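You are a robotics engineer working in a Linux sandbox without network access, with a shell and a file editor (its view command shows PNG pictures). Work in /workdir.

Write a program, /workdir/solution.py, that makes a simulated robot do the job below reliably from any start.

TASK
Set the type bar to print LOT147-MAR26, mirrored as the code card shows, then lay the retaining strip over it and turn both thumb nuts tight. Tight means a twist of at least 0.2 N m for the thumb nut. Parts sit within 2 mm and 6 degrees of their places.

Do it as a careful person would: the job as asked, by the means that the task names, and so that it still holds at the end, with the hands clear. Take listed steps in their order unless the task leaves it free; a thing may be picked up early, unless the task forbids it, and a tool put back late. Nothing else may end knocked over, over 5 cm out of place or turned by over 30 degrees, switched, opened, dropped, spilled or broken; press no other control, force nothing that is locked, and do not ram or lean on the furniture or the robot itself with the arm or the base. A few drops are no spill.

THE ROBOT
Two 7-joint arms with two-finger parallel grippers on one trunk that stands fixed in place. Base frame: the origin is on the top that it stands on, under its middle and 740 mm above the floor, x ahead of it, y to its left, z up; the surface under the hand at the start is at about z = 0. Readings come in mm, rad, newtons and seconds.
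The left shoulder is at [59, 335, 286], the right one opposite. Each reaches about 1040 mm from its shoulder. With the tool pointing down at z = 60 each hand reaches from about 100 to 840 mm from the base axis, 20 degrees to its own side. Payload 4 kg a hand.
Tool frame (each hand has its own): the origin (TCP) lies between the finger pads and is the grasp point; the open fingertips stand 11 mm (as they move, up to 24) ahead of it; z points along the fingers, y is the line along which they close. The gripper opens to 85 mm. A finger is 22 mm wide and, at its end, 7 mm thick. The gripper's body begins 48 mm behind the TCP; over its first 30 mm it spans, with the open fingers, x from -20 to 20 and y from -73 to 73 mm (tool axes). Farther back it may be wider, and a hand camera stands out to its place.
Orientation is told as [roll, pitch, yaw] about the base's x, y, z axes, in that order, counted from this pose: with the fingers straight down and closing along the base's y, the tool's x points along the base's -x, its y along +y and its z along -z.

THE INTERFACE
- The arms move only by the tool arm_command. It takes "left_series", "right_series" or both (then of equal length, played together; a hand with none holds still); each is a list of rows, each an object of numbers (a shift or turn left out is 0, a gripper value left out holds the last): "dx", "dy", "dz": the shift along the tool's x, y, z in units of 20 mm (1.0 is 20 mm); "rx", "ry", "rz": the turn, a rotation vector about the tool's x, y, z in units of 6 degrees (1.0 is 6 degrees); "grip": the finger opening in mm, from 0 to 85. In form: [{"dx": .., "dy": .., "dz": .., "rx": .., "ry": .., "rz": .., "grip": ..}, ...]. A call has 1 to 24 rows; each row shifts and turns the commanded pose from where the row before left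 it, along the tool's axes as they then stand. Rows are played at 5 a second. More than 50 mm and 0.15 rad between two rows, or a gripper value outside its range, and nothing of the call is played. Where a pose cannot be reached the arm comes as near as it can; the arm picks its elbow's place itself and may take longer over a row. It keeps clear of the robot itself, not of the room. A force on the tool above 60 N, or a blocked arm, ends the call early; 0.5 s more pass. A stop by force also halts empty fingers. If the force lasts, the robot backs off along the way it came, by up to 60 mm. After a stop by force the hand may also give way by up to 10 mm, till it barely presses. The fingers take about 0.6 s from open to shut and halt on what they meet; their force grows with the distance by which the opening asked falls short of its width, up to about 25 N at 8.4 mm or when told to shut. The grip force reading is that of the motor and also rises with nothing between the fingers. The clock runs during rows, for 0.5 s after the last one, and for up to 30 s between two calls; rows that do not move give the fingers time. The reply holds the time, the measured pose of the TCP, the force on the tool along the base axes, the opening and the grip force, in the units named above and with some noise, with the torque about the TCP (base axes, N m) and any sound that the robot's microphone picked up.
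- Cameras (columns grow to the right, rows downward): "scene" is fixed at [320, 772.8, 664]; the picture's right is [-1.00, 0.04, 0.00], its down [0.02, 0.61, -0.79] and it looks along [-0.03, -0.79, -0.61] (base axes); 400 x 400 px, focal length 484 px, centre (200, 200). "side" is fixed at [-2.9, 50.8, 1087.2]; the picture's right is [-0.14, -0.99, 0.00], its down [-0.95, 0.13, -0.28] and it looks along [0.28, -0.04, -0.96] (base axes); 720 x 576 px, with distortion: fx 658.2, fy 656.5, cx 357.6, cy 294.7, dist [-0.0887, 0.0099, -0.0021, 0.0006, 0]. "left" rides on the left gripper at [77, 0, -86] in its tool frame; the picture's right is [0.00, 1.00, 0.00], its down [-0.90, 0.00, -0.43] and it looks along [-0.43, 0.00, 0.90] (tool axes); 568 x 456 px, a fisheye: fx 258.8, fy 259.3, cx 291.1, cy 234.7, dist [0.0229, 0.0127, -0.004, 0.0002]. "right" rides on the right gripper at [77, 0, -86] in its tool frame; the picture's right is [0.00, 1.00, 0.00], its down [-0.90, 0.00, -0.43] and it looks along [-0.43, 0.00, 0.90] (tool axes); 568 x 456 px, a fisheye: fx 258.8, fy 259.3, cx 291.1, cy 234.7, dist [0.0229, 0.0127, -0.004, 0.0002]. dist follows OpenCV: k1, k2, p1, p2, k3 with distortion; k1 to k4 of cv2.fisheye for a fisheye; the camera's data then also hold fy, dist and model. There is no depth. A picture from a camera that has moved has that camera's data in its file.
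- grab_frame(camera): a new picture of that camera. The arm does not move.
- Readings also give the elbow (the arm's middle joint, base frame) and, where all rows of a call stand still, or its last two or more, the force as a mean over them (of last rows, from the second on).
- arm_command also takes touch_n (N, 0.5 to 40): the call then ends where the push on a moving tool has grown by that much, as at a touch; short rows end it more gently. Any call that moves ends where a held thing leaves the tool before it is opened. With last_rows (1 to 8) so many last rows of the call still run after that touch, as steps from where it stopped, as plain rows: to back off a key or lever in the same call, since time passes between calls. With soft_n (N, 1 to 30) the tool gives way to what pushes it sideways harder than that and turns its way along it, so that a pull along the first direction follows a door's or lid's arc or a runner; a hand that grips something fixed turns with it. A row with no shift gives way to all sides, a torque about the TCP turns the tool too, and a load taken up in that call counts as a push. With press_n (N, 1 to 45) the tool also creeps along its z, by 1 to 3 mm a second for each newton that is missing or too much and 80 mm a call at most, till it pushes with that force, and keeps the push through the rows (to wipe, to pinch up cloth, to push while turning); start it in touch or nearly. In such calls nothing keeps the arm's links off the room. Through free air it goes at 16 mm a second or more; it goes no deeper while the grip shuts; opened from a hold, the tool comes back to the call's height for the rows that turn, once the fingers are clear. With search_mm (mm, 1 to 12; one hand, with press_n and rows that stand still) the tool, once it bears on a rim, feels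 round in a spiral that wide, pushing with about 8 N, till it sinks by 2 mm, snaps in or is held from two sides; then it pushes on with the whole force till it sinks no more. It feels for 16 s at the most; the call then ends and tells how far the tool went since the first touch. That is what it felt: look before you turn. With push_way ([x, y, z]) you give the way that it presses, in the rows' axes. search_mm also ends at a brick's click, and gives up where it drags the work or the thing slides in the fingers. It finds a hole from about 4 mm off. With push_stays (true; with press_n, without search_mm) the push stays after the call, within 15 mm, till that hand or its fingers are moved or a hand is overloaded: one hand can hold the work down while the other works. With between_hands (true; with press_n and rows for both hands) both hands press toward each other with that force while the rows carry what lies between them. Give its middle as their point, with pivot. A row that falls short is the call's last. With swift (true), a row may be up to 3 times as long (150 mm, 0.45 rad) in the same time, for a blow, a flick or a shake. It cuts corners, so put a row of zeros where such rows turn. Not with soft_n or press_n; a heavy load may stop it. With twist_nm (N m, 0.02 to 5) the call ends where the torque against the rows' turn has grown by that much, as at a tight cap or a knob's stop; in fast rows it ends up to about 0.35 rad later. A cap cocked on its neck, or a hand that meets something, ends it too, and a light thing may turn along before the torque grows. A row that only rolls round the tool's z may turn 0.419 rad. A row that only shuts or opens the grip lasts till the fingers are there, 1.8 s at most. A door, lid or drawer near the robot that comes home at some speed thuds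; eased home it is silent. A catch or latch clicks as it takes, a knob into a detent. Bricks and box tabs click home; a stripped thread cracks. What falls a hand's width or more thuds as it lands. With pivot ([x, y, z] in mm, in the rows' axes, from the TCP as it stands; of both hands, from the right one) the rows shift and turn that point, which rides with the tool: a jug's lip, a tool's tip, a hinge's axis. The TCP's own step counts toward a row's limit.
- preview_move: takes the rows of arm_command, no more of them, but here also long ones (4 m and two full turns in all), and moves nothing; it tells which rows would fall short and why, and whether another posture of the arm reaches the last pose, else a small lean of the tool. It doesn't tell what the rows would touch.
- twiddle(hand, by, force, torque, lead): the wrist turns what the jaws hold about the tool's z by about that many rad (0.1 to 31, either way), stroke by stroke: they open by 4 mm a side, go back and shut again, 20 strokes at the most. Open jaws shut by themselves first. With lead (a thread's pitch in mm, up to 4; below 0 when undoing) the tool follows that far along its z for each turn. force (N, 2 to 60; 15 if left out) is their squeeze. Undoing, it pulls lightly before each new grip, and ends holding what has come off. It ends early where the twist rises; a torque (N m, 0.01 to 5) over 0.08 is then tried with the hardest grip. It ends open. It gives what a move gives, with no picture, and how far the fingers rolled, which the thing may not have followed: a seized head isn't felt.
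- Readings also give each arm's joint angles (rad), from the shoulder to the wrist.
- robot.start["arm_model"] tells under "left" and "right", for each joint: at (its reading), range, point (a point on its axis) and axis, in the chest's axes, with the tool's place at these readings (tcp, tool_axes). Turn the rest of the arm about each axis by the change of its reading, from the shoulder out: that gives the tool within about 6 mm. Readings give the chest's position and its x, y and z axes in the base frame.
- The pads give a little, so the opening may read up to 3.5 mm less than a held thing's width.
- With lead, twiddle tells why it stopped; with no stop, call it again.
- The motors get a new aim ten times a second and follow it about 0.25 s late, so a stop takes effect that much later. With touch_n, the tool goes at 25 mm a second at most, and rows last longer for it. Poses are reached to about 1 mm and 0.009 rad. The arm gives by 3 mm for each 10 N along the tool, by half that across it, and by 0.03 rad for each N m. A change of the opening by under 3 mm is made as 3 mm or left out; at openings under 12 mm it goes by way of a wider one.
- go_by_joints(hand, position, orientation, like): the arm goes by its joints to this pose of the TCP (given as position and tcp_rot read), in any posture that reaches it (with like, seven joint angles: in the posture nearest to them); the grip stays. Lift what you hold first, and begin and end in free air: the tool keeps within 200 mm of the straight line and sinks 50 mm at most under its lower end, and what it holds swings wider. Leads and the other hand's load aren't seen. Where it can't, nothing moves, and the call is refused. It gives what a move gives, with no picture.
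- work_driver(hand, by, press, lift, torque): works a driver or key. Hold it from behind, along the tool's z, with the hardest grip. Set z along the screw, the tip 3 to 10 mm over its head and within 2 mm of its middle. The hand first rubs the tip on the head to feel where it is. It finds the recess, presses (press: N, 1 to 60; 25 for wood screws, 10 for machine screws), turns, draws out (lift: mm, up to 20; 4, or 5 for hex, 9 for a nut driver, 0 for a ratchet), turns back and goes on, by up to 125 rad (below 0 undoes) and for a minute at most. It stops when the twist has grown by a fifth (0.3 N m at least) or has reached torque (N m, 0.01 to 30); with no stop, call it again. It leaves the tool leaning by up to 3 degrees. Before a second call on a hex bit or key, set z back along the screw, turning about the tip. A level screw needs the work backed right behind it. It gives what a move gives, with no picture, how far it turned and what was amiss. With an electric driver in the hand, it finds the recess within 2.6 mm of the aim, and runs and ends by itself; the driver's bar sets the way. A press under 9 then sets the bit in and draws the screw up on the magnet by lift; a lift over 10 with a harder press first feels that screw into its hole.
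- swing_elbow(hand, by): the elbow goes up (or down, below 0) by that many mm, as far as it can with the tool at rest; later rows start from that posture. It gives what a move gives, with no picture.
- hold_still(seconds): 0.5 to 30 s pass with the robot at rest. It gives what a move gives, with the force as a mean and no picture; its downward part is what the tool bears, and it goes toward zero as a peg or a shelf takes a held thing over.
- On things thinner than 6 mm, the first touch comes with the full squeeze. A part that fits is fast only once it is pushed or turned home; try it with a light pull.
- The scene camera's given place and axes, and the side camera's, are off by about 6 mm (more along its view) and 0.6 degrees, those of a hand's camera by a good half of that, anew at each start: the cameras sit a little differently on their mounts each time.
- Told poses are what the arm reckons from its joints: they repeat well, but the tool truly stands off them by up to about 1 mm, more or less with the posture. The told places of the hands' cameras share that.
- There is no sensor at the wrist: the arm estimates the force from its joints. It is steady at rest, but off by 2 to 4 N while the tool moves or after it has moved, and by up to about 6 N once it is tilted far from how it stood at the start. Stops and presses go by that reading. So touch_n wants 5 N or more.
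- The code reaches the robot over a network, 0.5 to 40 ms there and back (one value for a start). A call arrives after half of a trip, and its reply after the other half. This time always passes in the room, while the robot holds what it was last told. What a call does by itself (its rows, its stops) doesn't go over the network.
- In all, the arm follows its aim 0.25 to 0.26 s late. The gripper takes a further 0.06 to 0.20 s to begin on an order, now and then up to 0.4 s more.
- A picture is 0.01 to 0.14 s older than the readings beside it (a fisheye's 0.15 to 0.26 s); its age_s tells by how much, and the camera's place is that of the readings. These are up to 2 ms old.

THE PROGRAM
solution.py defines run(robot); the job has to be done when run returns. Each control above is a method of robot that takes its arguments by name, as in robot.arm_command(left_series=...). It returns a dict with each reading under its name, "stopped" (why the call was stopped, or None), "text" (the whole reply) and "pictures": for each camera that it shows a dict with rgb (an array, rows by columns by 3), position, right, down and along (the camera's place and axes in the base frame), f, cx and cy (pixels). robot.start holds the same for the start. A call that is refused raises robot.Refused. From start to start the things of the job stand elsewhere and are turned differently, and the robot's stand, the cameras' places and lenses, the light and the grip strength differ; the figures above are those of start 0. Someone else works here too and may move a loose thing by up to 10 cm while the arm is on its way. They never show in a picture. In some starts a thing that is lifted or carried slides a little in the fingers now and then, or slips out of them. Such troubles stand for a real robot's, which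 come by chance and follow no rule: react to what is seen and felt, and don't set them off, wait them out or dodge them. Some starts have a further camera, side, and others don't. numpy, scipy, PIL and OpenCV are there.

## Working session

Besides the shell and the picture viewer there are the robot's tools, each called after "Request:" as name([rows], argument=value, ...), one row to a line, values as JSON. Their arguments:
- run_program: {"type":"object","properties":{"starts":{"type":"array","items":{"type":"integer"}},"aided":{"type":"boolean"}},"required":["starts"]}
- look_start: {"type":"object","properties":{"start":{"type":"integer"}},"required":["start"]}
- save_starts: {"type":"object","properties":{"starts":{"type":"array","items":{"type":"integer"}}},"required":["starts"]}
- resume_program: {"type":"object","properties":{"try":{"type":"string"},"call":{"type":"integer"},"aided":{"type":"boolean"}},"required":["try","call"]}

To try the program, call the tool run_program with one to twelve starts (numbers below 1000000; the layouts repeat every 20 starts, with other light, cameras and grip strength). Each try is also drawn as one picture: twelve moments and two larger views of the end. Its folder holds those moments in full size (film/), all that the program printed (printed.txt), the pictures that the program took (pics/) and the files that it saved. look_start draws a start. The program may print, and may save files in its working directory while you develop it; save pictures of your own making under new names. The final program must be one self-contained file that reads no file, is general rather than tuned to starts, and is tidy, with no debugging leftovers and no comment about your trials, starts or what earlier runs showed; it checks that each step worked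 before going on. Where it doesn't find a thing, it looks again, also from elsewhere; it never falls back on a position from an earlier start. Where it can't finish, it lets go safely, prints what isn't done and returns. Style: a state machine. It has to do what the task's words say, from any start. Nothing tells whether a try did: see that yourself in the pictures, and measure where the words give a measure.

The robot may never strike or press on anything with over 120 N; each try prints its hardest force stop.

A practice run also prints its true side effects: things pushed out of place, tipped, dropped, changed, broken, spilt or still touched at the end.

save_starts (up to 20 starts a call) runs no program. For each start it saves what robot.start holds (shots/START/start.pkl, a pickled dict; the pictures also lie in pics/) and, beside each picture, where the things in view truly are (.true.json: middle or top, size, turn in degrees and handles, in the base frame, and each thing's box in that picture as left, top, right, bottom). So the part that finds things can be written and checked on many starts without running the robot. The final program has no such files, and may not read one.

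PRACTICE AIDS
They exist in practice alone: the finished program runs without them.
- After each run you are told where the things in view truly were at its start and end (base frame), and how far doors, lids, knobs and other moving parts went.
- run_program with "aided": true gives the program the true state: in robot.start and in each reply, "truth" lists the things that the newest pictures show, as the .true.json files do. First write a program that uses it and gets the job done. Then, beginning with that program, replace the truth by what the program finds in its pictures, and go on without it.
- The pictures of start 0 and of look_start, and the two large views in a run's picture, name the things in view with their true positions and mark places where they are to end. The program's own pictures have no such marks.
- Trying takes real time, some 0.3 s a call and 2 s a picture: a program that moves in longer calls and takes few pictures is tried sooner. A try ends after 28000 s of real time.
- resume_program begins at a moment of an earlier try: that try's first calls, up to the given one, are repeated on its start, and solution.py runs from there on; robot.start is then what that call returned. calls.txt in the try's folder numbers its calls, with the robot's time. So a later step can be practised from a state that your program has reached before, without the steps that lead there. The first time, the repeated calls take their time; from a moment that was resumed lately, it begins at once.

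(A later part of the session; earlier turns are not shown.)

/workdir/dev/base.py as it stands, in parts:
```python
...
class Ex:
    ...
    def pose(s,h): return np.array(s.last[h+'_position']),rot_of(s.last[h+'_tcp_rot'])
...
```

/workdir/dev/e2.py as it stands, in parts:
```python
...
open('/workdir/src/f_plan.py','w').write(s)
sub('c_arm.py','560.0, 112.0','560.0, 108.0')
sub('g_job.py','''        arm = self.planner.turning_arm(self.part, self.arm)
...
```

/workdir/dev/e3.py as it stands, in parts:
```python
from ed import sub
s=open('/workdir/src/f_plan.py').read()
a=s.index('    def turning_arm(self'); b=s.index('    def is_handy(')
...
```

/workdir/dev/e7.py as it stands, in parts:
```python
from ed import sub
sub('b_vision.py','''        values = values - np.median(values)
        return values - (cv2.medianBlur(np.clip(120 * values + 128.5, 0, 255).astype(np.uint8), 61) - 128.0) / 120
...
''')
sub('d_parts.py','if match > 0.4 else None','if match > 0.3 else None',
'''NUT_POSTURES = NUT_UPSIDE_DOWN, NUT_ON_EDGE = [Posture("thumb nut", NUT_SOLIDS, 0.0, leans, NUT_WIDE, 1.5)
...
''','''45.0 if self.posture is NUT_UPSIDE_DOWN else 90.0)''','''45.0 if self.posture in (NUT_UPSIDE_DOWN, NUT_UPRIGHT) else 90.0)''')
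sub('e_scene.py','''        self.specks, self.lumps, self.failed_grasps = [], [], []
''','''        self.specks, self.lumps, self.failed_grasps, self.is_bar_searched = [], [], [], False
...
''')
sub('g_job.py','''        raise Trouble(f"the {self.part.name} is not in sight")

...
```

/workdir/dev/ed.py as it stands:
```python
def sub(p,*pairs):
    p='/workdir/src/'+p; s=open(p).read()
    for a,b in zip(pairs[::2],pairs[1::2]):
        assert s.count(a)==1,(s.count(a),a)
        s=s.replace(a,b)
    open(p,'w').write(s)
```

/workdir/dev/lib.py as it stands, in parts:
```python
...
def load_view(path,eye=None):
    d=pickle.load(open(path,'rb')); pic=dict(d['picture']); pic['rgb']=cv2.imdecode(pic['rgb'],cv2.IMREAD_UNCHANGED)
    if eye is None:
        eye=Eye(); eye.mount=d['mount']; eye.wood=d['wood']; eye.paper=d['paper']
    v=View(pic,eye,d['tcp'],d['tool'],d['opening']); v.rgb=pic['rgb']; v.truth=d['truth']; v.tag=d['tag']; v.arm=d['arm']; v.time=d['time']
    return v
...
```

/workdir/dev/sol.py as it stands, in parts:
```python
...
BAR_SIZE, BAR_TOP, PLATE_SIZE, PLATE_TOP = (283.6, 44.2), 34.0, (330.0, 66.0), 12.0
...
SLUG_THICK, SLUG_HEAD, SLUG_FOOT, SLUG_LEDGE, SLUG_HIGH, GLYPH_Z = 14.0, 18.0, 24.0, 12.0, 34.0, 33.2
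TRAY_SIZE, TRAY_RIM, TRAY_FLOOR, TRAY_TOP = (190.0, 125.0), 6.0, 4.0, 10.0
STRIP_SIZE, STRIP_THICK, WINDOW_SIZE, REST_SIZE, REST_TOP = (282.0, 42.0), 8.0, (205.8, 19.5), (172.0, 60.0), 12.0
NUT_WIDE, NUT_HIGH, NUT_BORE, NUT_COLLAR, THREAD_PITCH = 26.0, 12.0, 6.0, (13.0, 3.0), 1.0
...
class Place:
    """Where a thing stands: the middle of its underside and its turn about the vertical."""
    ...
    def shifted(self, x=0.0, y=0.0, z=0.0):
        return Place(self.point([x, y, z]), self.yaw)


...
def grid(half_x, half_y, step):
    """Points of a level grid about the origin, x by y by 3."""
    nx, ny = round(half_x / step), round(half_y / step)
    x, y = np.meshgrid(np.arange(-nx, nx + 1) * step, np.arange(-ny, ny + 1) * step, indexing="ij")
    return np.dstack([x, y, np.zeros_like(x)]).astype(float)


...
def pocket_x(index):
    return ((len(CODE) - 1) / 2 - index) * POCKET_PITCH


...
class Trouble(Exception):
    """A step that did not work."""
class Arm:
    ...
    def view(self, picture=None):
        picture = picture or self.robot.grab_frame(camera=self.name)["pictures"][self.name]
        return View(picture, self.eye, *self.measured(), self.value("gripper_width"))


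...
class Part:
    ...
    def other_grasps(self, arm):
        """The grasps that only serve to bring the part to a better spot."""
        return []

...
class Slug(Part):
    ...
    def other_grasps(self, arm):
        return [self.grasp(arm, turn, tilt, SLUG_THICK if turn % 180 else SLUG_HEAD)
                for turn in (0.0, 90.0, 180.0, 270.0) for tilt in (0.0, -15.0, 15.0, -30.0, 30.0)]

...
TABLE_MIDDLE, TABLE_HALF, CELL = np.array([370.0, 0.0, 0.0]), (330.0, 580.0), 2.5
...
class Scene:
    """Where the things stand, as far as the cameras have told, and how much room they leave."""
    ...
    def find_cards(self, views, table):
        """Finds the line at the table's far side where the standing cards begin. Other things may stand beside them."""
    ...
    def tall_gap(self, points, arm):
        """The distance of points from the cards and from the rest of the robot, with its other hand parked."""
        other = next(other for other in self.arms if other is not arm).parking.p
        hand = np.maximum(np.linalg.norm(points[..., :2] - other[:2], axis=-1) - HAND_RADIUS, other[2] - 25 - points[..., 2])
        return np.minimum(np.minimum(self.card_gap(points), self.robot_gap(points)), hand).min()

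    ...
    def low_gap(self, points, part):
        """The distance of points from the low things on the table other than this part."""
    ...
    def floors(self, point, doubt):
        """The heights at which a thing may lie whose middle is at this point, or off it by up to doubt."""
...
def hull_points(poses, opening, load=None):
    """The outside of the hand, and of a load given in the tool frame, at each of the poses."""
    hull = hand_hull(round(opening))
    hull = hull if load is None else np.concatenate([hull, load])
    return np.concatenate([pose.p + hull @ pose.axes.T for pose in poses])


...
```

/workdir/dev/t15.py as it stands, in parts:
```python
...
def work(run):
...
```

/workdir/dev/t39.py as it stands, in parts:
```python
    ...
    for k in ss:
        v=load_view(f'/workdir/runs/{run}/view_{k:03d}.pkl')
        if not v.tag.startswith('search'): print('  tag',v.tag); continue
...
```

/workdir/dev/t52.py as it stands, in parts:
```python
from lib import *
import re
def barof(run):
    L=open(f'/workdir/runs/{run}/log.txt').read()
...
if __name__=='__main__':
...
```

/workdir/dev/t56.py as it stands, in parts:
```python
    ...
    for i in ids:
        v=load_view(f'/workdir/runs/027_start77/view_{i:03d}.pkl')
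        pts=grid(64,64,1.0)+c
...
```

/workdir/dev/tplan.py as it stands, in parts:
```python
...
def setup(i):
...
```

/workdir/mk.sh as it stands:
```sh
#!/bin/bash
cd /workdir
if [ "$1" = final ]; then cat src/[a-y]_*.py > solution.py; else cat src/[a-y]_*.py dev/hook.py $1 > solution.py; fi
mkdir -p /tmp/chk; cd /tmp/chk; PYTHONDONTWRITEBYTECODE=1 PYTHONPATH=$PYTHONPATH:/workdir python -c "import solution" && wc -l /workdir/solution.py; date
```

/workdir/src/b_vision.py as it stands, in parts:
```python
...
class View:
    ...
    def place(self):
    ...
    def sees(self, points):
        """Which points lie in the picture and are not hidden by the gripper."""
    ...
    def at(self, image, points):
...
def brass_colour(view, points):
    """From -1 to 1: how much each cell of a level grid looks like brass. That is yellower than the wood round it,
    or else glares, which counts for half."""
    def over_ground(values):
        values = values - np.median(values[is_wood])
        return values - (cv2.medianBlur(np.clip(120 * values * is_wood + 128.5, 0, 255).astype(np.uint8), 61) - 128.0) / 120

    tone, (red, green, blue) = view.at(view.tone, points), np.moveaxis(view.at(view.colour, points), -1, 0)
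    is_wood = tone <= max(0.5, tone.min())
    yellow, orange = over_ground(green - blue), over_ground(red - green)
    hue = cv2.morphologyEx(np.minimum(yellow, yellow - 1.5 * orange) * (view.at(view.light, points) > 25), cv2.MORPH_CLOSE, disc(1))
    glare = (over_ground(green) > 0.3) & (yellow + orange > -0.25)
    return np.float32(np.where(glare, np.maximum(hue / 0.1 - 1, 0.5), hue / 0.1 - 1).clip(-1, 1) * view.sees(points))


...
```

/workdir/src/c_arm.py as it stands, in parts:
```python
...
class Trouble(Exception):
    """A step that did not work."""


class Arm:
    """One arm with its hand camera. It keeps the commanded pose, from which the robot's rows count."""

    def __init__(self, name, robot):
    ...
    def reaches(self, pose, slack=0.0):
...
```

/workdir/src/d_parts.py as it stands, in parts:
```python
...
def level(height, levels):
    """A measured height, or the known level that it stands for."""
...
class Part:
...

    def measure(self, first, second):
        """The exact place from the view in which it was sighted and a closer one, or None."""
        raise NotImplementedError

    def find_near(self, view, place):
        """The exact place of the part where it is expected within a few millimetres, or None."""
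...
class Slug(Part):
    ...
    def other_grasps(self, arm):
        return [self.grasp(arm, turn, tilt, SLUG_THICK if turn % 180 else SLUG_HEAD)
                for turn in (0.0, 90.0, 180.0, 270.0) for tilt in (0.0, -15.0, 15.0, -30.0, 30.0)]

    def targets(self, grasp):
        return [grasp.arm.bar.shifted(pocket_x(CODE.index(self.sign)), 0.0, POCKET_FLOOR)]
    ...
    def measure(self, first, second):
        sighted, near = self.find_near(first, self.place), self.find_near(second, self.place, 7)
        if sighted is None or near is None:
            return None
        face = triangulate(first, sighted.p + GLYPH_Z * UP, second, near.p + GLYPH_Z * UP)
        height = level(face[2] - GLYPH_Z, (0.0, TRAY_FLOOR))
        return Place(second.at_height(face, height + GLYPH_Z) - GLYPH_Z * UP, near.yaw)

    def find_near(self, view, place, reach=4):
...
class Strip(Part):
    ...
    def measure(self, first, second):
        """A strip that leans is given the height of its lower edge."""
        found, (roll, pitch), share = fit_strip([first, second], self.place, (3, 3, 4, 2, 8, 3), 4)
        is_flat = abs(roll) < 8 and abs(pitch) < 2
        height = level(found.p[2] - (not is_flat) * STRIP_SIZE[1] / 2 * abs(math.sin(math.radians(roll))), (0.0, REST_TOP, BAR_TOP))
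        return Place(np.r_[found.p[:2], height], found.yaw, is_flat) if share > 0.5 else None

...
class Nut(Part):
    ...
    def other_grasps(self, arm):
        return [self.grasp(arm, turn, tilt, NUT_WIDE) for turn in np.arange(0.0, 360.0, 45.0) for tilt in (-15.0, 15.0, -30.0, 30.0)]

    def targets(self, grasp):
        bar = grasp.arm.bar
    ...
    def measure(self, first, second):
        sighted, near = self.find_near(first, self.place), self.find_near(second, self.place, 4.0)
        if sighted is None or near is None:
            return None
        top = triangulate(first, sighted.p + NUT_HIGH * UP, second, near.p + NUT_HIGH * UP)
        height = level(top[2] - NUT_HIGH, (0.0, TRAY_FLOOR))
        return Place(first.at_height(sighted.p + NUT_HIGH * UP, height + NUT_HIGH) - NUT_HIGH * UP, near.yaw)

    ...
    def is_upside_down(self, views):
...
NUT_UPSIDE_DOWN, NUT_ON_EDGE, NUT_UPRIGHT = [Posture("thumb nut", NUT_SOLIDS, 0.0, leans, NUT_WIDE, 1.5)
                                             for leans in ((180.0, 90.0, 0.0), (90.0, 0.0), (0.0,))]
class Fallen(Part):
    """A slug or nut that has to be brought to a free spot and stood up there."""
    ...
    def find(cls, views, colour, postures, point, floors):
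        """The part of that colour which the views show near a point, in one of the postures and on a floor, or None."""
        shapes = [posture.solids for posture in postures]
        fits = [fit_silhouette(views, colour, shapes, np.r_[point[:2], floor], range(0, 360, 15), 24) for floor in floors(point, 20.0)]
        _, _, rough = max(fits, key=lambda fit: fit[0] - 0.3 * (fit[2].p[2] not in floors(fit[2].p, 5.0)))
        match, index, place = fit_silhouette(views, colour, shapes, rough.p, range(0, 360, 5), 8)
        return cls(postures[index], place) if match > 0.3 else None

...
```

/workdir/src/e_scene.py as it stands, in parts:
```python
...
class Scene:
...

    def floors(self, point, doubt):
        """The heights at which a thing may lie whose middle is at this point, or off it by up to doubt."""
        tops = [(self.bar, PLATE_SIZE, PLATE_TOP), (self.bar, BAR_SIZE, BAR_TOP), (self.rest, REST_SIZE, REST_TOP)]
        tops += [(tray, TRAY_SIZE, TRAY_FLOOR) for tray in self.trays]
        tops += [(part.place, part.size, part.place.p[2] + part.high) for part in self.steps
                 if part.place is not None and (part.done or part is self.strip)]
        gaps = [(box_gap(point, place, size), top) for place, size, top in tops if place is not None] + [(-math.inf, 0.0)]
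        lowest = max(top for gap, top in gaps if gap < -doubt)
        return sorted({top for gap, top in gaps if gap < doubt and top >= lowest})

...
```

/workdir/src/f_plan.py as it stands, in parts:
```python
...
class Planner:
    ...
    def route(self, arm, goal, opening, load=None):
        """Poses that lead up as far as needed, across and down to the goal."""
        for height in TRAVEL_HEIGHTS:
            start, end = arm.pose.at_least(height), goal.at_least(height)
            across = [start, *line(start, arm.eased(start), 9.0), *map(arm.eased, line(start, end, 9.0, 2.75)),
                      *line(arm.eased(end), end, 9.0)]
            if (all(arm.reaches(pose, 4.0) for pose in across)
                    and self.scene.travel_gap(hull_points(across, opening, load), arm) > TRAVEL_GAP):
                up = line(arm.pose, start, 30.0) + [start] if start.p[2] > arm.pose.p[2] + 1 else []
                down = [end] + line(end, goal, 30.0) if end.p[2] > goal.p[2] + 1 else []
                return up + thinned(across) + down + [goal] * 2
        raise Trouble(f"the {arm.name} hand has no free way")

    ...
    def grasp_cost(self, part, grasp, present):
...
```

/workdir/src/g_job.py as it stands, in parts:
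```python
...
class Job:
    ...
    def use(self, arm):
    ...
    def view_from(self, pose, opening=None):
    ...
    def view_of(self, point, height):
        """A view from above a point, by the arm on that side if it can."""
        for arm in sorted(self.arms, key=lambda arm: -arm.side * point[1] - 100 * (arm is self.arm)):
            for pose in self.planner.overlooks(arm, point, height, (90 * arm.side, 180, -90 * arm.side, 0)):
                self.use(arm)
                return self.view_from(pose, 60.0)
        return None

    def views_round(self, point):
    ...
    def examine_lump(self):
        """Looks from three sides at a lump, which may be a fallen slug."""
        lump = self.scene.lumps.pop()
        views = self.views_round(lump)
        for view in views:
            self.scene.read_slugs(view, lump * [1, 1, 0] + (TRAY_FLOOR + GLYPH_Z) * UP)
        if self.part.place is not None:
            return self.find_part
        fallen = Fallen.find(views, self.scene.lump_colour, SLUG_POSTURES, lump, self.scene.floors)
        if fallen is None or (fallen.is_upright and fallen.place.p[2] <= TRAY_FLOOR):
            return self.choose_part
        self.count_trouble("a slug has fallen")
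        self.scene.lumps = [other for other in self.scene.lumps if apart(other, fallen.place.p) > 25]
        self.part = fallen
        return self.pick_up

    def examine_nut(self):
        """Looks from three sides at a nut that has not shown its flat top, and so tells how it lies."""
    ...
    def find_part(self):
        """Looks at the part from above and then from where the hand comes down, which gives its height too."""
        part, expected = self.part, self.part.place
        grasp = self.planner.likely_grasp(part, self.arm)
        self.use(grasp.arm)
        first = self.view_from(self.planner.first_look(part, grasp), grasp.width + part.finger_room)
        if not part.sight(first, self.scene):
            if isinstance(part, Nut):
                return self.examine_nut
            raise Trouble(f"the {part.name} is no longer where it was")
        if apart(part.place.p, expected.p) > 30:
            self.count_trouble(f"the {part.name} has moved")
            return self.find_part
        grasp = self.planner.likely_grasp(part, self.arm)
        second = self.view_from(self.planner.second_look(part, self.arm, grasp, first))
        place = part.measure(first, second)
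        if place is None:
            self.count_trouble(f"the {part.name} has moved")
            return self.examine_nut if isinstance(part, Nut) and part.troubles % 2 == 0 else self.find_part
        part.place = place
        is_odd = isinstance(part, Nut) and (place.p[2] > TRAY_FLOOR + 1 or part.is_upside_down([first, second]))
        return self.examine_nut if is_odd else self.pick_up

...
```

```bash
cd /workdir/dev; python - <<'E'
from ed import sub
sub('b_vision.py',
'''    or else glares, which counts for half."""''','''    or else glares, which counts for half. A glare that is almost white tells nothing."""''',
'''    return np.float32(np.where(glare, np.maximum(hue / 0.1 - 1, 0.5), hue / 0.1 - 1).clip(-1, 1) * view.sees(points))
''','''    least = np.select([glare, (view.at(view.red, points) > 232) & (tone < 0.9)], [0.5, 0.0], -1.0)
    return np.float32(np.clip(hue / 0.1 - 1, least, 1) * view.sees(points))
''')
sub('d_parts.py',
'''        return cls(postures[index], place) if match > 0.3 else None''','''        return cls(postures[index], place) if match > (0.3 if place.p[2] < BAR_TOP else 0.15) else None''')
sub('g_job.py',
'''        if fallen is None or (fallen.is_upright and fallen.place.p[2] <= TRAY_FLOOR):
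            nut.place = nut.find_near(views[0], (fallen or nut).place)
            if nut.place is None:
                raise Trouble(f"the {nut.name} is no longer where it was")
            if not nut.is_upside_down(views):
                return self.pick_up
            fallen = Fallen(NUT_UPSIDE_DOWN, nut.place)
''','''        if fallen is None:
            raise Trouble(f"the {nut.name} is no longer where it was")
        if fallen.is_upright and fallen.place.p[2] <= TRAY_FLOOR:
            nut.place = nut.find_near(views[-1], fallen.place) or fallen.place
            if not nut.is_upside_down(views):
                return self.pick_up
            fallen = Fallen(NUT_UPSIDE_DOWN, nut.place)
''')
E
python t57.py | tail -4
cat > t58.py <<'E'
from t52 import *
from tplan import setup
run='027_start77'; bar=barof(run); sc=Scene(setup(0).arms); sc.bar=bar
sc.steps=sc.steps[:5]+sc.steps[-3:]
for n,sg in enumerate('LOT14'): sc.slugs[sg].place=bar.shifted(pocket_x(n),0,22); sc.slugs[sg].done=True
sc.strip.place=bar.shifted(0,0,34); sc.strip.done=True
_fs=sol.fit_silhouette
def fs(*a):
    r=_fs(*a); print('   ',round(float(r[0]),2),r[1],np.round(r[2].p)); return r
sol.fit_silhouette=fs
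for i,c in ((126,(265,-118,45)),(176,(265,-118,45)),(196,(265,-120,45)),(206,(281,-162,45))):
    W=[load_view(f'/workdir/runs/{run}/view_{k:03d}.pkl') for k in range(i,i+3)]
    f=Fallen.find(W,brass_colour,(NUT_UPRIGHT,NUT_ON_EDGE),np.array(c,float),sc.floors); print(i,f and (f.posture.leans,f.place.p))
E
python t58.py
```

```text
027_start77 109 [263.0, -116.0, 61.0] 10 off 293 [0.0, 0.0, 0.0, 0.0] [[0, 0, 0], [179, 151, 115], [0, 0, 0]]
027_start77 206 [281.0, -162.0, 48.0] 0 off 19 [0.2, -0.01, 0.16, 0.55] [[247, 229, 205], [238, 197, 134], [200, 150, 55]]
027_start77 215 [364.0, -80.0, 6.0] 180 off 12 [0.53, 0.01, 0.88, 0.74] [[242, 205, 148], [185, 132, 25], [213, 161, 63]]
027_start77 227 [531.0, -42.0, 6.0] 0 off 38 [0.73, 0.68, 0.86, 0.75] [[214, 167, 84], [172, 116, 2], [153, 101, 1]]
    0.22 1 [ 263. -119.   34.]
    0.23 0 [ 262. -119.   42.]
    0.31 0 [ 262. -117.   56.]
    0.32 0 [ 263. -117.   56.]
126 ((0.0,), array([ 263., -117.,   56.]))
    0.21 1 [ 263. -119.   34.]
    0.22 0 [ 262. -119.   42.]
    0.31 0 [ 263. -116.   56.]
    0.32 0 [ 263. -116.   56.]
176 ((0.0,), array([ 263., -116.,   56.]))
    0.23 1 [ 263. -118.   34.]
    0.23 0 [ 262. -118.   42.]
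    0.34 0 [ 262. -116.   56.]
    0.34 0 [ 263. -117.   56.]
196 ((0.0,), array([ 263., -117.,   56.]))
    -0.12 1 [ 279. -173.    0.]
    -0.04 1 [ 277. -170.   12.]
    0.25 1 [ 280. -162.   34.]
    0.21 0 [ 280. -162.   42.]
    -0.01 1 [ 282. -157.   56.]
    0.24 1 [ 280. -162.   34.]
206 ((90.0, 0.0), array([ 280., -162.,   34.]))
```

```bash
cd /workdir/dev; sed -n 296,330p ../runs/027_start77/log.txt | cut -c1-260; python - <<'E'
from ed import sub
sub('d_parts.py','floors(fit[2].p, 5.0)','floors(fit[2].p, 3.0)',
'''    def measure(self, first, second):
        """The exact place from the view in which it was sighted and a closer one, or None."""''',
'''    def measure(self, first, second, floors):
        """The exact place from the view in which it was sighted and a closer one, or None. It may be on one of floors."""''',
'''    def measure(self, first, second):
        sighted, near = self.find_near(first, self.place), self.find_near(second, self.place, 7)''',
'''    def measure(self, first, second, floors):
        sighted, near = self.find_near(first, self.place), self.find_near(second, self.place, 7)''',
'level(face[2] - GLYPH_Z, (0.0, TRAY_FLOOR))','level(face[2] - GLYPH_Z, floors)',
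'''    def measure(self, first, second):
        """A strip''','''    def measure(self, first, second, floors):
        """A strip''',
'''    def measure(self, first, second):
        sighted, near = self.find_near(first, self.place), self.find_near(second, self.place, 4.0)''',
'''    def measure(self, first, second, floors):
        sighted, near = self.find_near(first, self.place), self.find_near(second, self.place, 4.0)''',
'level(top[2] - NUT_HIGH, (0.0, TRAY_FLOOR))','level(top[2] - NUT_HIGH, floors)',
'for tilt in (-15.0, 15.0, -30.0, 30.0)]\n\n    def targets','for tilt in (0.0, -15.0, 15.0, -30.0, 30.0)]\n\n    def targets')
E
cat tplan.py | head -60; cat tfall.py
```

```text
748 v218 t1391 c0 r turn_over:fallen thumb nut (90.0, 0.0) [394.0, 69.4, 0.0]@230.1 [385.3, 58.9, 74.0]@230.1t47 q [1.107, 0.744, 0.319, 2.419, 0.204, -0.838, -0.293] true []
      call 769 arm_command r [412.2, -161.8, 26.5] F [-2.2, 0.5, 1.8] w 25.6 stopped in row 8 (right hand): TOUCH  ('q', [0.405, 1.112, -0.079, 1.237, 0.056, 1.545, -0.047], [409.1, -186.9, 472.8])
761 v218 t1403 c0 r set_down:fallen thumb nut (90.0, 0.0) [393.7, -170.6, 0.0]@205.5 [411.7, -162.0, 56.5]@205.5t-43 q [0.403, 1.058, -0.082, 1.244, 0.054, 1.588, -0.049] true []
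771 v218 t1403 c0 r turn_over:fallen thumb nut (90.0, 0.0) [393.7, -170.6, 0.0]@205.5 [411.7, -162.0, 56.5]@205.5t-43 q [0.403, 1.058, -0.082, 1.244, 0.054, 1.588, -0.049] true []
771 v218 t1413 c1 r pick_up:fallen thumb nut [393.7, -170.6, 35.1]@205.5 final False w 25.6
      call 781 arm_command r [394.1, -170.1, 34.7] F [-1.0, 1.1, 3.4] w 25.6 stopped in row 7 (right hand): TOUCH  
779 v218 t1421 c0 r set_down:fallen thumb nut (90.0, 0.0) [393.7, -170.6, 0.0]@123.7 [393.7, -170.6, 64.7]@123.7 q [0.632, 0.541, 0.264, 2.096, -0.274, 0.536, -1.147] true []
783 v218 t1441 c0 l turn_over:fallen thumb nut (0.0,) [393.7, -170.6, 0.0]@123.7 [381.7, -152.6, 72.1]@123.7t56 q [0.677, 0.923, -0.41, 2.258, -0.166, -0.991, 0.387] true []
      call 805 arm_command l [370.0, -89.7, 26.6] F [0.8, -0.3, 0.5] w 26.0 stopped in row 8 (left hand): TOUCH  ('q', [0.963, 1.29, 0.108, 0.67, -0.089, 1.78, 0.038], [295.9, 0.9, 402.1])
798 v218 t1453 c0 l set_down:fallen thumb nut (0.0,) [363.8, -80.6, 0.0]@126.5 [370.4, -89.5, 56.6]@126.5t-34 q [0.962, 1.246, 0.106, 0.67, -0.086, 1.822, 0.037] true [('thumb nut', [364.0, -80.0, 6.0], 154.0, 180)]
807 v218 t1471 c8 r survey:fallen thumb nut bar [263.9, -50.4, 0.0]@-90.1 strip [263.9, -50.4, 34.0]@-90.1 nuts ['[362.5, -81.0, 0.0]@-90.1', '[520.4, -43.8, 0.0]@-90.1'] specks 10
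820 v222 t1471 c0 r calibrate:fallen thumb nut [('left', [0.42, -0.33, -2.43, 0.26, 0.05, -0.28], '[265.16, -49.23, 0.0]@-89.97'), ('right', [-3.25, 2.52, -1.7, -0.09, 0.29, -0.21], '[263.87, -50.44, 0.0]@-90.08')]
      unevenness 0.004
      unevenness 0.009
820 v222 t1484 c1 r find_part:right thumb nut [362.5, -81.6, 0.0]@-90.1 true [([363.0, -81.0, 6.0], -162.0, 0), ([531.0, -42.0, 6.0], -28.0, 0)]
824 v224 t1491 c0 r pick_up:right thumb nut [362.5, -81.6, 26.6]@299.9 final True w 25.6
829 v225 t1493 c0 r carry:right thumb nut 
      call 833 arm_command r [263.8, -174.6, 75.0] F [-1.3, 0.6, 1.3] w 25.6 stopped in row 5 (right hand): TOUCH  
831 v226 t1496 c0 r put_in:right thumb nut 
837 v226 t1512 c1 r find_part:left thumb nut [520.4, -43.8, 0.0]@-90.1 true [([265.0, -174.0, 54.0], -9.0, 0), ([531.0, -42.0, 6.0], -28.0, 0)]
      silhouette 0.70 0 [530.4, -41.8, 0.0]@0.0
      silhouette 0.73 0 [530.4, -41.8, 0.0]@20.0
      unevenness 0.004
      unevenness 0.006
      unevenness 0.016
839 v227 t1517 c2 r examine_nut:left thumb nut 
   !! Trouble('no hand can take the left thumb nut')
845 v230 t1517 c0 r pick_up:left thumb nut 
845 v230 t1521 c0 r recover:left thumb nut 
847 v230 t1536 c7 l survey:left thumb nut bar [263.9, -50.4, 0.0]@-90.1 strip [263.9, -50.4, 34.0]@-90.1 nuts ['[263.7, -173.9, 48.0]@-445.1', '[527.5, -43.5, 0.0]@-90.1'] specks 10
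856 v234 t1536 c0 l calibrate:left thumb nut [('left', [0.42, -0.33, -2.43, 0.26, 0.05, -0.28], '[265.16, -49.23, 0.0]@-89.97'), ('right', [-3.25, 2.52, -1.7, -0.09, 0.29, -0.21], '[263.87, -50.44, 0.0]@-90.08')]
856 v234 t1547 c1 l find_part:left thumb nut [527.5, -43.5, 0.0]@-90.1 true [([265.0, -174.0, 54.0], -9.0, 0), ([531.0, -42.0, 6.0], -28.0, 0)]
      silhouette 0.64 0 [530.5, -41.5, 0.0]@30.0
      silhouette 0.64 0 [530.5, -41.5, 0.0]@60.0
      unevenness 0.004
from lib import *
import time
class R:
    Refused=KeyError
    def __init__(s,i): s.start=pickle.load(open(f'/workdir/shots/{i}/start.pkl','rb'))
def setup(i):
    s,V,T=start_views(i)
    for v in V: learn_colours(v)
    j=Job(R(i)); sc=j.scene
    st=np.array(T['retaining strip']['centre'])
    sc.bar=Place(np.array([st[0]-180,st[1],0.]),-90.); sc.strip.place=Place(np.array([st[0],st[1],12.]),-90.)
    table = grid(*TABLE_HALF, CELL) + TABLE_MIDDLE
    sc.find_cards(V,table)
    for k,t in T.items():
        if 'slug' in k:
            sl=sc.slugs[NAMES[k[:-5]]]; sl.place=Place(np.array(t['centre'])-[0,0,17],t['yaw']); sc.rest=sc.strip.place
    P=np.array([x.place.p for x in sc.slugs.values() if x.place is not None])
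    for side in (1,-1):
        g=P[side*(P[:,1]-sc.bar.p[1])>0]
        if len(g)>3: sc.trays.append(long_box(g)[0])
    nn=sorted([t['centre'] for k,t in T.items() if 'nut' in k],key=lambda c:c[1])
    for n,c in zip(sc.nuts,nn): n.place=Place(np.array(c)-[0,0,6],-90.)
    for a in j.arms:
        a.bar=sc.bar
        def mv(steps,opening=None,free=True,a=a):
            prev=a.pose
            for st in steps:
                if isinstance(st,Pose):
                    assert np.linalg.norm(st.p-prev.p)<49.9 and math.hypot(st.yaw-prev.yaw,st.tilt-prev.tilt)<8.55,(prev,st)
                    prev=st; j.rows+=1; j.top=max(j.top,st.p[2])
            a.pose=prev
            if opening: a.opening=opening
        a.move=mv; a.straighten=a.clear_elbow=lambda:None
    j.rows=0; j.top=0
    return j
if __name__=='__main__':
  for i in map(int,sys.argv[1:]) if sys.argv[1:] else range(20):
    j=setup(i); t0=time.time(); out=[]
    for arm in j.arms:
        j.use(arm); j.park(); j.travel(arm.eased(arm.wound(Pose(np.array([340,150*arm.side,290.]),90*arm.side))),85); j.travel(arm.eased(arm.wound(Pose(np.array([340,380*arm.side,290.]),90*arm.side))),85)
    for arm in j.arms[::-1]:
        j.use(arm)
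        for y,yaw in [(110, 90 * arm.side), (-20, 90 * arm.side), (-20, 180), (-90, -90 * arm.side)]:
            try: j.travel(arm.eased(arm.wound(Pose(j.scene.bar.p + [0.0, y * arm.side, 115.0], yaw))),60)
            except Trouble as e: out.append(f'CAL{arm.name}{y}')
    for part in j.scene.steps:
        j.part=part
        while True:
          try:
            plan=j.planner.plan(part,j.arm); g=plan.grasp; arm=g.arm
            j.use(arm); far=j.planner.first_look(part,g); j.travel(far,g.width+16); near=j.planner.second_look(part,arm,g,types.SimpleNamespace(place=far.p+far.axes@CAMERA_AT)); j.travel(near); j.travel(g.pose.raised(24)); arm.pose=g.pose.raised(48-part.place.p[2]); j.held=g; j.top=0
            p=g.pose_for(plan.target); j.travel(p.raised(HOVER-plan.target.p[2] if plan.final else 12)); j.held=None; arm.pose=p.raised(45)
            out.append(f"{part.name[-1] if 'slug' in part.name else part.name[:3]}:{arm.name[0]}{arm.twist(g.pose):.0f}>{arm.twist(p):.0f}"+(f"t{g.pose.tilt:.0f}*" if not plan.final else '')+(f"c{plan.cost:.1f}" if plan.cost>0.9 else '')+(f"h{j.top:.0f}" if j.top>125 else ''))
            part.place=plan.target
            if plan.final: part.done=True; break
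          except Trouble as e:
            out.append(f'!!{part.name}:{e}'); part.done=True; j.held=None; break
    print(i,'%.0fs'%(time.time()-t0),j.rows,' '.join(out))
from tplan import *
rng=np.random.default_rng(int(sys.argv[1]) if sys.argv[1:] else 0)
def one(i):
    j=setup(i); sc=j.scene; out=[]; t0=time.time(); rng=np.random.default_rng(i+100*int(sys.argv[1]) if sys.argv[1:] else i)
    for arm in j.arms: j.use(arm); j.park()
    for k in range(5):
        po=(SLUG_POSTURES[1:]+[NUT_UPSIDE_DOWN,NUT_ON_EDGE])[k]
        if k==3:
            for n,sg in enumerate(CODE): sc.slugs[sg].place=sc.bar.shifted(pocket_x(n),0,22)
            sc.strip.place=sc.bar.shifted(0,0,34)
        while True:
            p=np.array([rng.uniform(130,480),rng.uniform(-350,350),0]); f=Fallen(po,Place(p,rng.uniform(0,360)))
            if sc.low_gap(p,f)>20 and sc.card_gap(p)>30 and sc.robot_gap(p)>60: break
        s=f'{k}:'
        try:
            while not f.is_upright:
                T=j.planner.turning(f) if s[-1]!=':' else None; j.part=f
                if T is None:
                    plan=j.planner.plan(f,j.arm); f=Fallen(f.posture,plan.target); s+=f' {plan.grasp.arm.name[0]}{np.round(plan.target.p[:2]-sc.bar.p[:2]).astype(int).tolist()}'
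                    continue
                g,nx,pl=T; tn=pl.grasp; a=g.arm; j.use(a)
                j.travel(g.pose.raised(30),40); a.pose=g.pose.raised(48); j.part,j.held=nx,tn; j.top=0; e=tn.pose_for(pl.target); j.travel(e.raised(16)); j.held=None; a.pose=e.raised(30); f=nx; f.place=pl.target
                s+=f' {a.name[0].upper()}{a.twist(g.pose):.0f}>{a.twist(e):.0f}t{g.pose.tilt:.0f}'+(f'h{j.top:.0f}' if j.top>125 else '')
                j.park()
            out.append(s)
        except Trouble as e: out.append(f'{s}!!{np.round(p)}{e}'); j.held=None; j.arm.pose=j.arm.parking
    return f"{i} {time.time()-t0:.0f}s "+' | '.join(out)
from multiprocessing import Pool
with Pool(os.cpu_count()) as P:
    for r in P.imap(one,range(20)): print(r)
```

```bash
cd /workdir/dev; python - <<'E'
from ed import sub
sub('g_job.py','part.measure(first, second)','part.measure(first, second, self.scene.floors(part.place.p, 8.0))',
'place.p[2] > TRAY_FLOOR + 1 or','place.p[2] > TRAY_FLOOR + 2.5 or',
'''                self.use(arm)
                return self.view_from(pose, 60.0)
''','''                self.use(arm)
                with suppress(NoWay):
                    return self.view_from(pose, 60.0)
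''')
sub('c_arm.py','''    """A step that did not work."""
''','''    """A step that did not work."""


class NoWay(Trouble):
    """A move that was not begun, for want of a free way."""
''')
sub('f_plan.py','raise Trouble(f"the {arm.name} hand has no free way")','raise NoWay(f"the {arm.name} hand has no free way")')
E
cat > t59.py <<'E'
from t52 import *
from tplan import setup
run='027_start77'; bar=barof(run); j=setup(17); sc=j.scene; sc.bar=bar
V=[load_view(f'/workdir/runs/{run}/view_{k:03d}.pkl') for k in range(218,222)]
print([v.tag for v in V])
sc.strip.place=bar.shifted(0,0,34); sc.strip.done=True
sc.find_cards(V,grid(*TABLE_HALF, CELL) + TABLE_MIDDLE)
print([(int(y),int(x)) for y,x in zip(sc.card_y[::16],sc.card_x[::16])])
n=sc.nuts[1]; n.place=Place(np.array([531.,-42,0]),-90)
for arm in j.arms:
  for g in n.other_grasps(arm):
    op=g.width+n.finger_room
    if abs(g.pose.tilt)>20: print(arm.name,round(g.pose.yaw),g.pose.tilt,arm.reaches(g.pose),round(sc.tall_gap(hull_points([g.pose],op),arm)),round(sc.low_gap(hull_points([g.pose],op),n)),j.planner.grasp_cost(n,g,arm))
E
python t59.py
```

```text
['survey:fallen thumb nut', 'survey:fallen thumb nut', 'survey:fallen thumb nut', 'survey:fallen thumb nut']
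[(-580, 582), (-540, 582), (-500, 582), (-460, 582), (-420, 587), (-380, 590), (-340, 592), (-300, 595), (-260, 597), (-220, 600), (-180, 602), (-140, 605), (-100, 609), (-60, 576), (-20, 522), (20, 522), (60, 532), (100, 542), (140, 551), (180, 561), (220, 572), (260, 581), (300, 591), (340, 600), (380, 600), (420, 600), (460, 600), (500, 600), (540, 600), (580, 600)]
left 270 -30.0 True -59 17 inf
left 270 30.0 True -29 17 inf
left 315 -30.0 True -29 16 inf
left 315 30.0 False -71 28 inf
left 0 -30.0 True -15 27 inf
left 0 30.0 False -92 46 inf
left 45 -30.0 True -10 16 inf
left 45 30.0 True -69 28 inf
left 90 -30.0 True -29 17 inf
left 90 30.0 True -59 17 inf
left 135 -30.0 False -71 28 inf
left 135 30.0 True -29 16 inf
left 180 -30.0 False -130 46 inf
left 180 30.0 True -15 27 inf
left 225 -30.0 True -109 28 inf
left 225 30.0 True -10 16 inf
right 270 -30.0 True -59 17 inf
right 270 30.0 True -29 17 inf
right 315 -30.0 True -29 16 inf
right 315 30.0 True -71 28 inf
right 360 -30.0 True -15 27 inf
right 360 30.0 True -92 46 inf
right 45 -30.0 True -10 16 inf
right 45 30.0 True -69 28 inf
right 90 -30.0 True -29 17 inf
right 90 30.0 True -59 17 inf
right 135 -30.0 True -71 28 inf
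right 135 30.0 True -29 16 inf
right 180 -30.0 True -130 46 inf
right 180 30.0 True -15 27 inf
right 225 -30.0 True -109 28 inf
right 225 30.0 True -10 16 inf
```

```bash
cd /workdir/dev; python - <<'E'
from ed import sub
sub('g_job.py','self.scene.floors(part.place.p, 8.0))','self.scene.floors(part.place.p, 8.0, part))')
sub('e_scene.py','''    def floors(self, point, doubt):
        """The heights at which a thing may lie whose middle is at this point, or off it by up to doubt."""''',
'''    def floors(self, point, doubt, part=None):
        """The heights at which a part may lie whose middle is at this point, or off it by up to doubt."""''',
'''        tops += [(part.place, part.size, part.place.p[2] + part.high) for part in self.steps
                 if part.place is not None and (part.done or part is self.strip)]''',
'''        tops += [(other.place, other.size, other.place.p[2] + other.high) for other in self.steps
                 if other.place is not None and other is not part and (other.done or other is self.strip)]''')
sub('d_parts.py','''math.radians(roll))), (0.0, REST_TOP, BAR_TOP))''','''math.radians(roll))), floors)''')
E
python tplan.py | grep -c '!!'; cd ..; ./mk.sh
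```

```text
0
2092 /workdir/solution.py
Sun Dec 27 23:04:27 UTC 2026
```

Request:
run_program(starts=[56,57,58,59,96,99], aided=true)

```text
start 56: the program ran to its end; ended at 959 s after 433 calls; force stops 0; side effects: none; picture: runs/028_start56/film.png
truly, at the start (base frame, mm): letter l slug middle [264.0, -249.0, 21.0], turned -75.0 degrees; letter o slug middle [208.0, -262.0, 21.0], turned -82.0 degrees; letter t slug middle [297.0, 244.0, 21.0], turned 87.0 degrees; figure one slug middle [352.0, 196.0, 21.0], turned -93.0 degrees; figure four slug middle [226.0, -348.0, 21.0], turned -80.0 degrees; figure seven slug middle [301.0, 288.0, 21.0], turned -98.0 degrees; dash slug middle [362.0, 328.0, 21.0], turned -89.0 degrees; letter m slug middle [355.0, 240.0, 21.0], turned -98.0 degrees; letter a slug middle [304.0, 332.0, 21.0], turned -91.0 degrees; letter r slug middle [255.0, -206.0, 21.0], turned 107.0 degrees; figure two slug middle [198.0, -219.0, 21.0], turned 105.0 degrees; figure six slug middle [359.0, 284.0, 21.0], turned -91.0 degrees; retaining strip middle [345.0, 0.0, 16.0], turned -90.0 degrees; thumb nut middle [169.0, 223.0, 6.0], turned -84.0 degrees; thumb nut middle [269.0, -133.0, 6.0], turned -68.0 degrees; type leaflet middle [529.0, -253.0, 133.0], turned -88.0 degrees
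truly, at the end (base frame, mm): letter l slug middle [165.0, -94.0, 39.0], turned -90.0 degrees; letter o slug middle [165.0, -76.0, 39.0], turned -90.0 degrees; letter t slug middle [165.0, -60.0, 39.0], turned -90.0 degrees; figure one slug middle [165.0, -43.0, 39.0], turned -90.0 degrees; figure four slug middle [165.0, -25.0, 39.0], turned -90.0 degrees; figure seven slug middle [165.0, -9.0, 39.0], turned -90.0 degrees; dash slug middle [165.0, 8.0, 39.0], turned -90.0 degrees; letter m slug middle [165.0, 26.0, 39.0], turned -90.0 degrees; letter a slug middle [165.0, 42.0, 39.0], turned -91.0 degrees; letter r slug middle [165.0, 59.0, 39.0], turned -90.0 degrees; figure two slug middle [165.0, 77.0, 39.0], turned -90.0 degrees; figure six slug middle [165.0, 93.0, 39.0], turned -90.0 degrees; retaining strip middle [165.0, 0.0, 38.0], turned -90.0 degrees; thumb nut middle [165.0, 124.0, 48.0], turned -60.0 degrees; thumb nut middle [165.0, -124.0, 48.0], turned -100.0 degrees; four pack middle [605.0, -620.0, 51.0], turned -90.0 degrees
Done: the type is set and clamped.

start 57: the program ran to its end; ended at 955 s after 447 calls; force stops 0; side effects: none; picture: runs/028_start57/film.png
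truly, at the start (base frame, mm): letter l slug middle [396.0, -327.0, 21.0], turned -72.0 degrees; letter o slug middle [341.0, -342.0, 21.0], turned -79.0 degrees; letter t slug middle [278.0, 203.0, 21.0], turned 106.0 degrees; figure one slug middle [346.0, 175.0, 21.0], turned -74.0 degrees; figure four slug middle [364.0, -427.0, 21.0], turned -77.0 degrees; figure seven slug middle [267.0, 246.0, 21.0], turned -79.0 degrees; dash slug middle [312.0, 303.0, 21.0], turned -70.0 degrees; letter m slug middle [334.0, 218.0, 21.0], turned -79.0 degrees; letter a slug middle [256.0, 288.0, 21.0], turned -72.0 degrees; letter r slug middle [385.0, -284.0, 21.0], turned 110.0 degrees; figure two slug middle [329.0, -300.0, 21.0], turned 108.0 degrees; figure six slug middle [323.0, 260.0, 21.0], turned -72.0 degrees; retaining strip middle [445.0, -50.0, 16.0], turned -90.0 degrees; thumb nut middle [372.0, 78.0, 6.0], turned 166.0 degrees; thumb nut middle [515.0, -327.0, 6.0], turned -42.0 degrees; type leaflet middle [689.0, -305.0, 133.0], turned -94.0 degrees
truly, at the end (base frame, mm): letter l slug middle [265.0, -143.0, 39.0], turned -90.0 degrees; letter o slug middle [265.0, -127.0, 39.0], turned -90.0 degrees; letter t slug middle [265.0, -110.0, 39.0], turned -90.0 degrees; figure one slug middle [265.0, -93.0, 39.0], turned -89.0 degrees; figure four slug middle [265.0, -75.0, 39.0], turned -90.0 degrees; figure seven slug middle [265.0, -59.0, 39.0], turned -90.0 degrees; dash slug middle [265.0, -41.0, 39.0], turned -90.0 degrees; letter m slug middle [265.0, -24.0, 39.0], turned -90.0 degrees; letter a slug middle [265.0, -7.0, 39.0], turned -90.0 degrees; letter r slug middle [265.0, 9.0, 39.0], turned -91.0 degrees; figure two slug middle [265.0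, 27.0, 39.0], turned -90.0 degrees; figure six slug middle [265.0, 43.0, 39.0], turned -90.0 degrees; retaining strip middle [265.0, -50.0, 38.0], turned -90.0 degrees; thumb nut middle [265.0, 74.0, 48.0], turned 143.0 degrees; thumb nut middle [265.0, -174.0, 48.0], turned -65.0 degrees; letter f slug middle [352.0, -385.0, 21.0], turned -74.0 degrees
the slug T has shifted in the fingers
Done: the type is set and clamped.

start 58: the program ran to its end; ended at 927 s after 433 calls; force stops 0; side effects: none; picture: runs/028_start58/film.png
truly, at the start (base frame, mm): letter l slug middle [339.0, -234.0, 21.0], turned -65.0 degrees; letter o slug middle [285.0, -255.0, 21.0], turned -72.0 degrees; letter t slug middle [381.0, 280.0, 21.0], turned 91.0 degrees; figure one slug middle [439.0, 236.0, 21.0], turned -89.0 degrees; figure four slug middle [318.0, -337.0, 21.0], turned -70.0 degrees; figure seven slug middle [381.0, 324.0, 21.0], turned -94.0 degrees; dash slug middle [439.0, 368.0, 21.0], turned -85.0 degrees; letter m slug middle [439.0, 280.0, 21.0], turned -94.0 degrees; letter a slug middle [381.0, 368.0, 21.0], turned -87.0 degrees; letter r slug middle [322.0, -193.0, 21.0], turned 117.0 degrees; figure two slug middle [268.0, -215.0, 21.0], turned 115.0 degrees; figure six slug middle [439.0, 324.0, 21.0], turned -87.0 degrees; retaining strip middle [445.0, 50.0, 16.0], turned -90.0 degrees; thumb nut middle [287.0, 280.0, 6.0], turned -137.0 degrees; thumb nut middle [342.0, 109.0, 6.0], turned -165.0 degrees; figure three slug middle [381.0, 236.0, 21.0], turned -92.0 degrees
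truly, at the end (base frame, mm): letter l slug middle [265.0, -43.0, 39.0], turned -90.0 degrees; letter o slug middle [265.0, -27.0, 39.0], turned -90.0 degrees; letter t slug middle [265.0, -9.0, 39.0], turned -90.0 degrees; figure one slug middle [265.0, 8.0, 39.0], turned -90.0 degrees; figure four slug middle [265.0, 25.0, 39.0], turned -90.0 degrees; figure seven slug middle [265.0, 41.0, 39.0], turned -91.0 degrees; dash slug middle [265.0, 58.0, 39.0], turned -90.0 degrees; letter m slug middle [265.0, 76.0, 39.0], turned -90.0 degrees; letter a slug middle [265.0, 92.0, 39.0], turned -90.0 degrees; letter r slug middle [265.0, 110.0, 39.0], turned -90.0 degrees; figure two slug middle [265.0, 126.0, 39.0], turned -90.0 degrees; figure six slug middle [265.0, 143.0, 39.0], turned -89.0 degrees; retaining strip middle [265.0, 50.0, 38.0], turned -90.0 degrees; thumb nut middle [265.0, 174.0, 48.0], turned -174.0 degrees; thumb nut middle [265.0, -74.0, 48.0], turned 154.0 degrees; letter f slug middle [301.0, -296.0, 21.0], turned -67.0 degrees
Done: the type is set and clamped.

start 59: the program ran to its end; ended at 1098 s after 498 calls; force stops 0; side effects: none; picture: runs/028_start59/film.png
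truly, at the start (base frame, mm): letter l slug middle [275.0, -312.0, 21.0], turned -50.0 degrees; letter o slug middle [228.0, -346.0, 21.0], turned -57.0 degrees; letter t slug middle [341.0, 187.0, 21.0], turned 84.0 degrees; figure one slug middle [393.0, 136.0, 21.0], turned -96.0 degrees; figure four slug middle [280.0, -417.0, 21.0], turned -55.0 degrees; figure seven slug middle [347.0, 231.0, 21.0], turned -101.0 degrees; dash slug middle [410.0, 267.0, 21.0], turned -92.0 degrees; letter m slug middle [399.0, 179.0, 21.0], turned -101.0 degrees; letter a slug middle [352.0, 274.0, 21.0], turned -94.0 degrees; letter r slug middle [248.0, -276.0, 21.0], turned 132.0 degrees; figure two slug middle [202.0, -311.0, 21.0], turned 130.0 degrees; figure six slug middle [404.0, 223.0, 21.0], turned -94.0 degrees; retaining strip middle [395.0, -50.0, 16.0], turned -90.0 degrees; thumb nut middle [458.0, -11.0, 6.0], turned 149.0 degrees; thumb nut middle [212.0, 145.0, 6.0], turned -88.0 degrees; type leaflet middle [595.0, -313.0, 133.0], turned -73.0 degrees
truly, at the end (base frame, mm): letter l slug middle [215.0, -143.0, 39.0], turned -90.0 degrees; letter o slug middle [215.0, -126.0, 39.0], turned -90.0 degrees; letter t slug middle [215.0, -110.0, 39.0], turned -90.0 degrees; figure one slug middle [215.0, -93.0, 39.0], turned -90.0 degrees; figure four slug middle [215.0, -75.0, 39.0], turned -90.0 degrees; figure seven slug middle [215.0, -58.0, 39.0], turned -90.0 degrees; dash slug middle [215.0, -42.0, 39.0], turned -89.0 degrees; letter m slug middle [215.0, -24.0, 39.0], turned -90.0 degrees; letter a slug middle [215.0, -7.0, 39.0], turned -90.0 degrees; letter r slug middle [215.0, 10.0, 39.0], turned -90.0 degrees; figure two slug middle [215.0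, 27.0, 39.0], turned -90.0 degrees; figure six slug middle [215.0, 43.0, 39.0], turned -90.0 degrees; retaining strip middle [215.0, -50.0, 38.0], turned -90.0 degrees; thumb nut middle [215.0, -174.0, 48.0], turned -173.0 degrees; thumb nut middle [215.0, 74.0, 48.0], turned -108.0 degrees; letter f slug middle [254.0, -382.0, 21.0], turned -52.0 degrees
the slug O is no longer where it was
the right thumb nut did not go in
Done: the type is set and clamped.

start 96: the program ran to its end; ended at 914 s after 431 calls; force stops 0; side effects: none; picture: runs/028_start96/film.png
truly, at the start (base frame, mm): letter l slug middle [264.0, -249.0, 21.0], turned -75.0 degrees; letter o slug middle [208.0, -262.0, 21.0], turned -82.0 degrees; letter t slug middle [297.0, 244.0, 21.0], turned 87.0 degrees; figure one slug middle [352.0, 196.0, 21.0], turned -93.0 degrees; figure four slug middle [226.0, -348.0, 21.0], turned -80.0 degrees; figure seven slug middle [301.0, 288.0, 21.0], turned -98.0 degrees; dash slug middle [362.0, 328.0, 21.0], turned -89.0 degrees; letter m slug middle [355.0, 240.0, 21.0], turned -98.0 degrees; letter a slug middle [304.0, 332.0, 21.0], turned -91.0 degrees; letter r slug middle [255.0, -206.0, 21.0], turned 107.0 degrees; figure two slug middle [198.0, -219.0, 21.0], turned 105.0 degrees; figure six slug middle [359.0, 284.0, 21.0], turned -91.0 degrees; retaining strip middle [345.0, 0.0, 16.0], turned -90.0 degrees; thumb nut middle [169.0, 223.0, 6.0], turned -84.0 degrees; thumb nut middle [269.0, -133.0, 6.0], turned -68.0 degrees; code card middle [581.0, 203.0, 133.0], turned -82.0 degrees
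truly, at the end (base frame, mm): letter l slug middle [165.0, -93.0, 39.0], turned -90.0 degrees; letter o slug middle [165.0, -77.0, 39.0], turned -90.0 degrees; letter t slug middle [165.0, -59.0, 39.0], turned -90.0 degrees; figure one slug middle [165.0, -43.0, 39.0], turned -90.0 degrees; figure four slug middle [165.0, -26.0, 39.0], turned -90.0 degrees; figure seven slug middle [165.0, -8.0, 39.0], turned -89.0 degrees; dash slug middle [165.0, 9.0, 39.0], turned -90.0 degrees; letter m slug middle [165.0, 25.0, 39.0], turned -90.0 degrees; letter a slug middle [165.0, 42.0, 39.0], turned -90.0 degrees; letter r slug middle [165.0, 60.0, 39.0], turned -90.0 degrees; figure two slug middle [165.0, 77.0, 39.0], turned -90.0 degrees; figure six slug middle [165.0, 93.0, 39.0], turned -90.0 degrees; retaining strip middle [165.0, 0.0, 38.0], turned -90.0 degrees; thumb nut middle [165.0, 124.0, 48.0], turned -63.0 degrees; thumb nut middle [165.0, -124.0, 48.0], turned -106.0 degrees; four pack middle [605.0, -620.0, 51.0], turned -90.0 degrees
Done: the type is set and clamped.

start 99: the program ran to its end; ended at 988 s after 476 calls; force stops 0; side effects: none; picture: runs/028_start99/film.png
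truly, at the start (base frame, mm): letter l slug middle [275.0, -312.0, 21.0], turned -50.0 degrees; letter o slug middle [228.0, -346.0, 21.0], turned -57.0 degrees; letter t slug middle [341.0, 187.0, 21.0], turned 84.0 degrees; figure one slug middle [393.0, 136.0, 21.0], turned -96.0 degrees; figure four slug middle [280.0, -417.0, 21.0], turned -55.0 degrees; figure seven slug middle [347.0, 231.0, 21.0], turned -101.0 degrees; dash slug middle [410.0, 267.0, 21.0], turned -92.0 degrees; letter m slug middle [399.0, 179.0, 21.0], turned -101.0 degrees; letter a slug middle [352.0, 274.0, 21.0], turned -94.0 degrees; letter r slug middle [248.0, -276.0, 21.0], turned 132.0 degrees; figure two slug middle [202.0, -311.0, 21.0], turned 130.0 degrees; figure six slug middle [404.0, 223.0, 21.0], turned -94.0 degrees; retaining strip middle [395.0, -50.0, 16.0], turned -90.0 degrees; thumb nut middle [458.0, -11.0, 6.0], turned 149.0 degrees; thumb nut middle [212.0, 145.0, 6.0], turned -88.0 degrees; code card middle [601.0, 190.0, 133.0], turned -90.0 degrees
truly, at the end (base frame, mm): letter l slug middle [215.0, -143.0, 39.0], turned -90.0 degrees; letter o slug middle [215.0, -127.0, 39.0], turned -90.0 degrees; letter t slug middle [215.0, -109.0, 39.0], turned -90.0 degrees; figure one slug middle [215.0, -93.0, 39.0], turned -90.0 degrees; figure four slug middle [215.0, -75.0, 39.0], turned -90.0 degrees; figure seven slug middle [215.0, -58.0, 39.0], turned -90.0 degrees; dash slug middle [215.0, -41.0, 39.0], turned -90.0 degrees; letter m slug middle [215.0, -25.0, 39.0], turned -90.0 degrees; letter a slug middle [215.0, -7.0, 39.0], turned -90.0 degrees; letter r slug middle [215.0, 10.0, 39.0], turned -90.0 degrees; figure two slug middle [215.0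, 27.0, 39.0], turned -90.0 degrees; figure six slug middle [215.0, 43.0, 39.0], turned -90.0 degrees; retaining strip middle [215.0, -50.0, 38.0], turned -90.0 degrees; thumb nut middle [215.0, -174.0, 48.0], turned -161.0 degrees; thumb nut middle [215.0, 74.0, 48.0], turned -98.0 degrees; figure five slug middle [301.0, -347.0, 21.0], turned -57.0 degrees
the slug O has shifted in the fingers
the slug A has shifted in the fingers
Done: the type is set and clamped.
```

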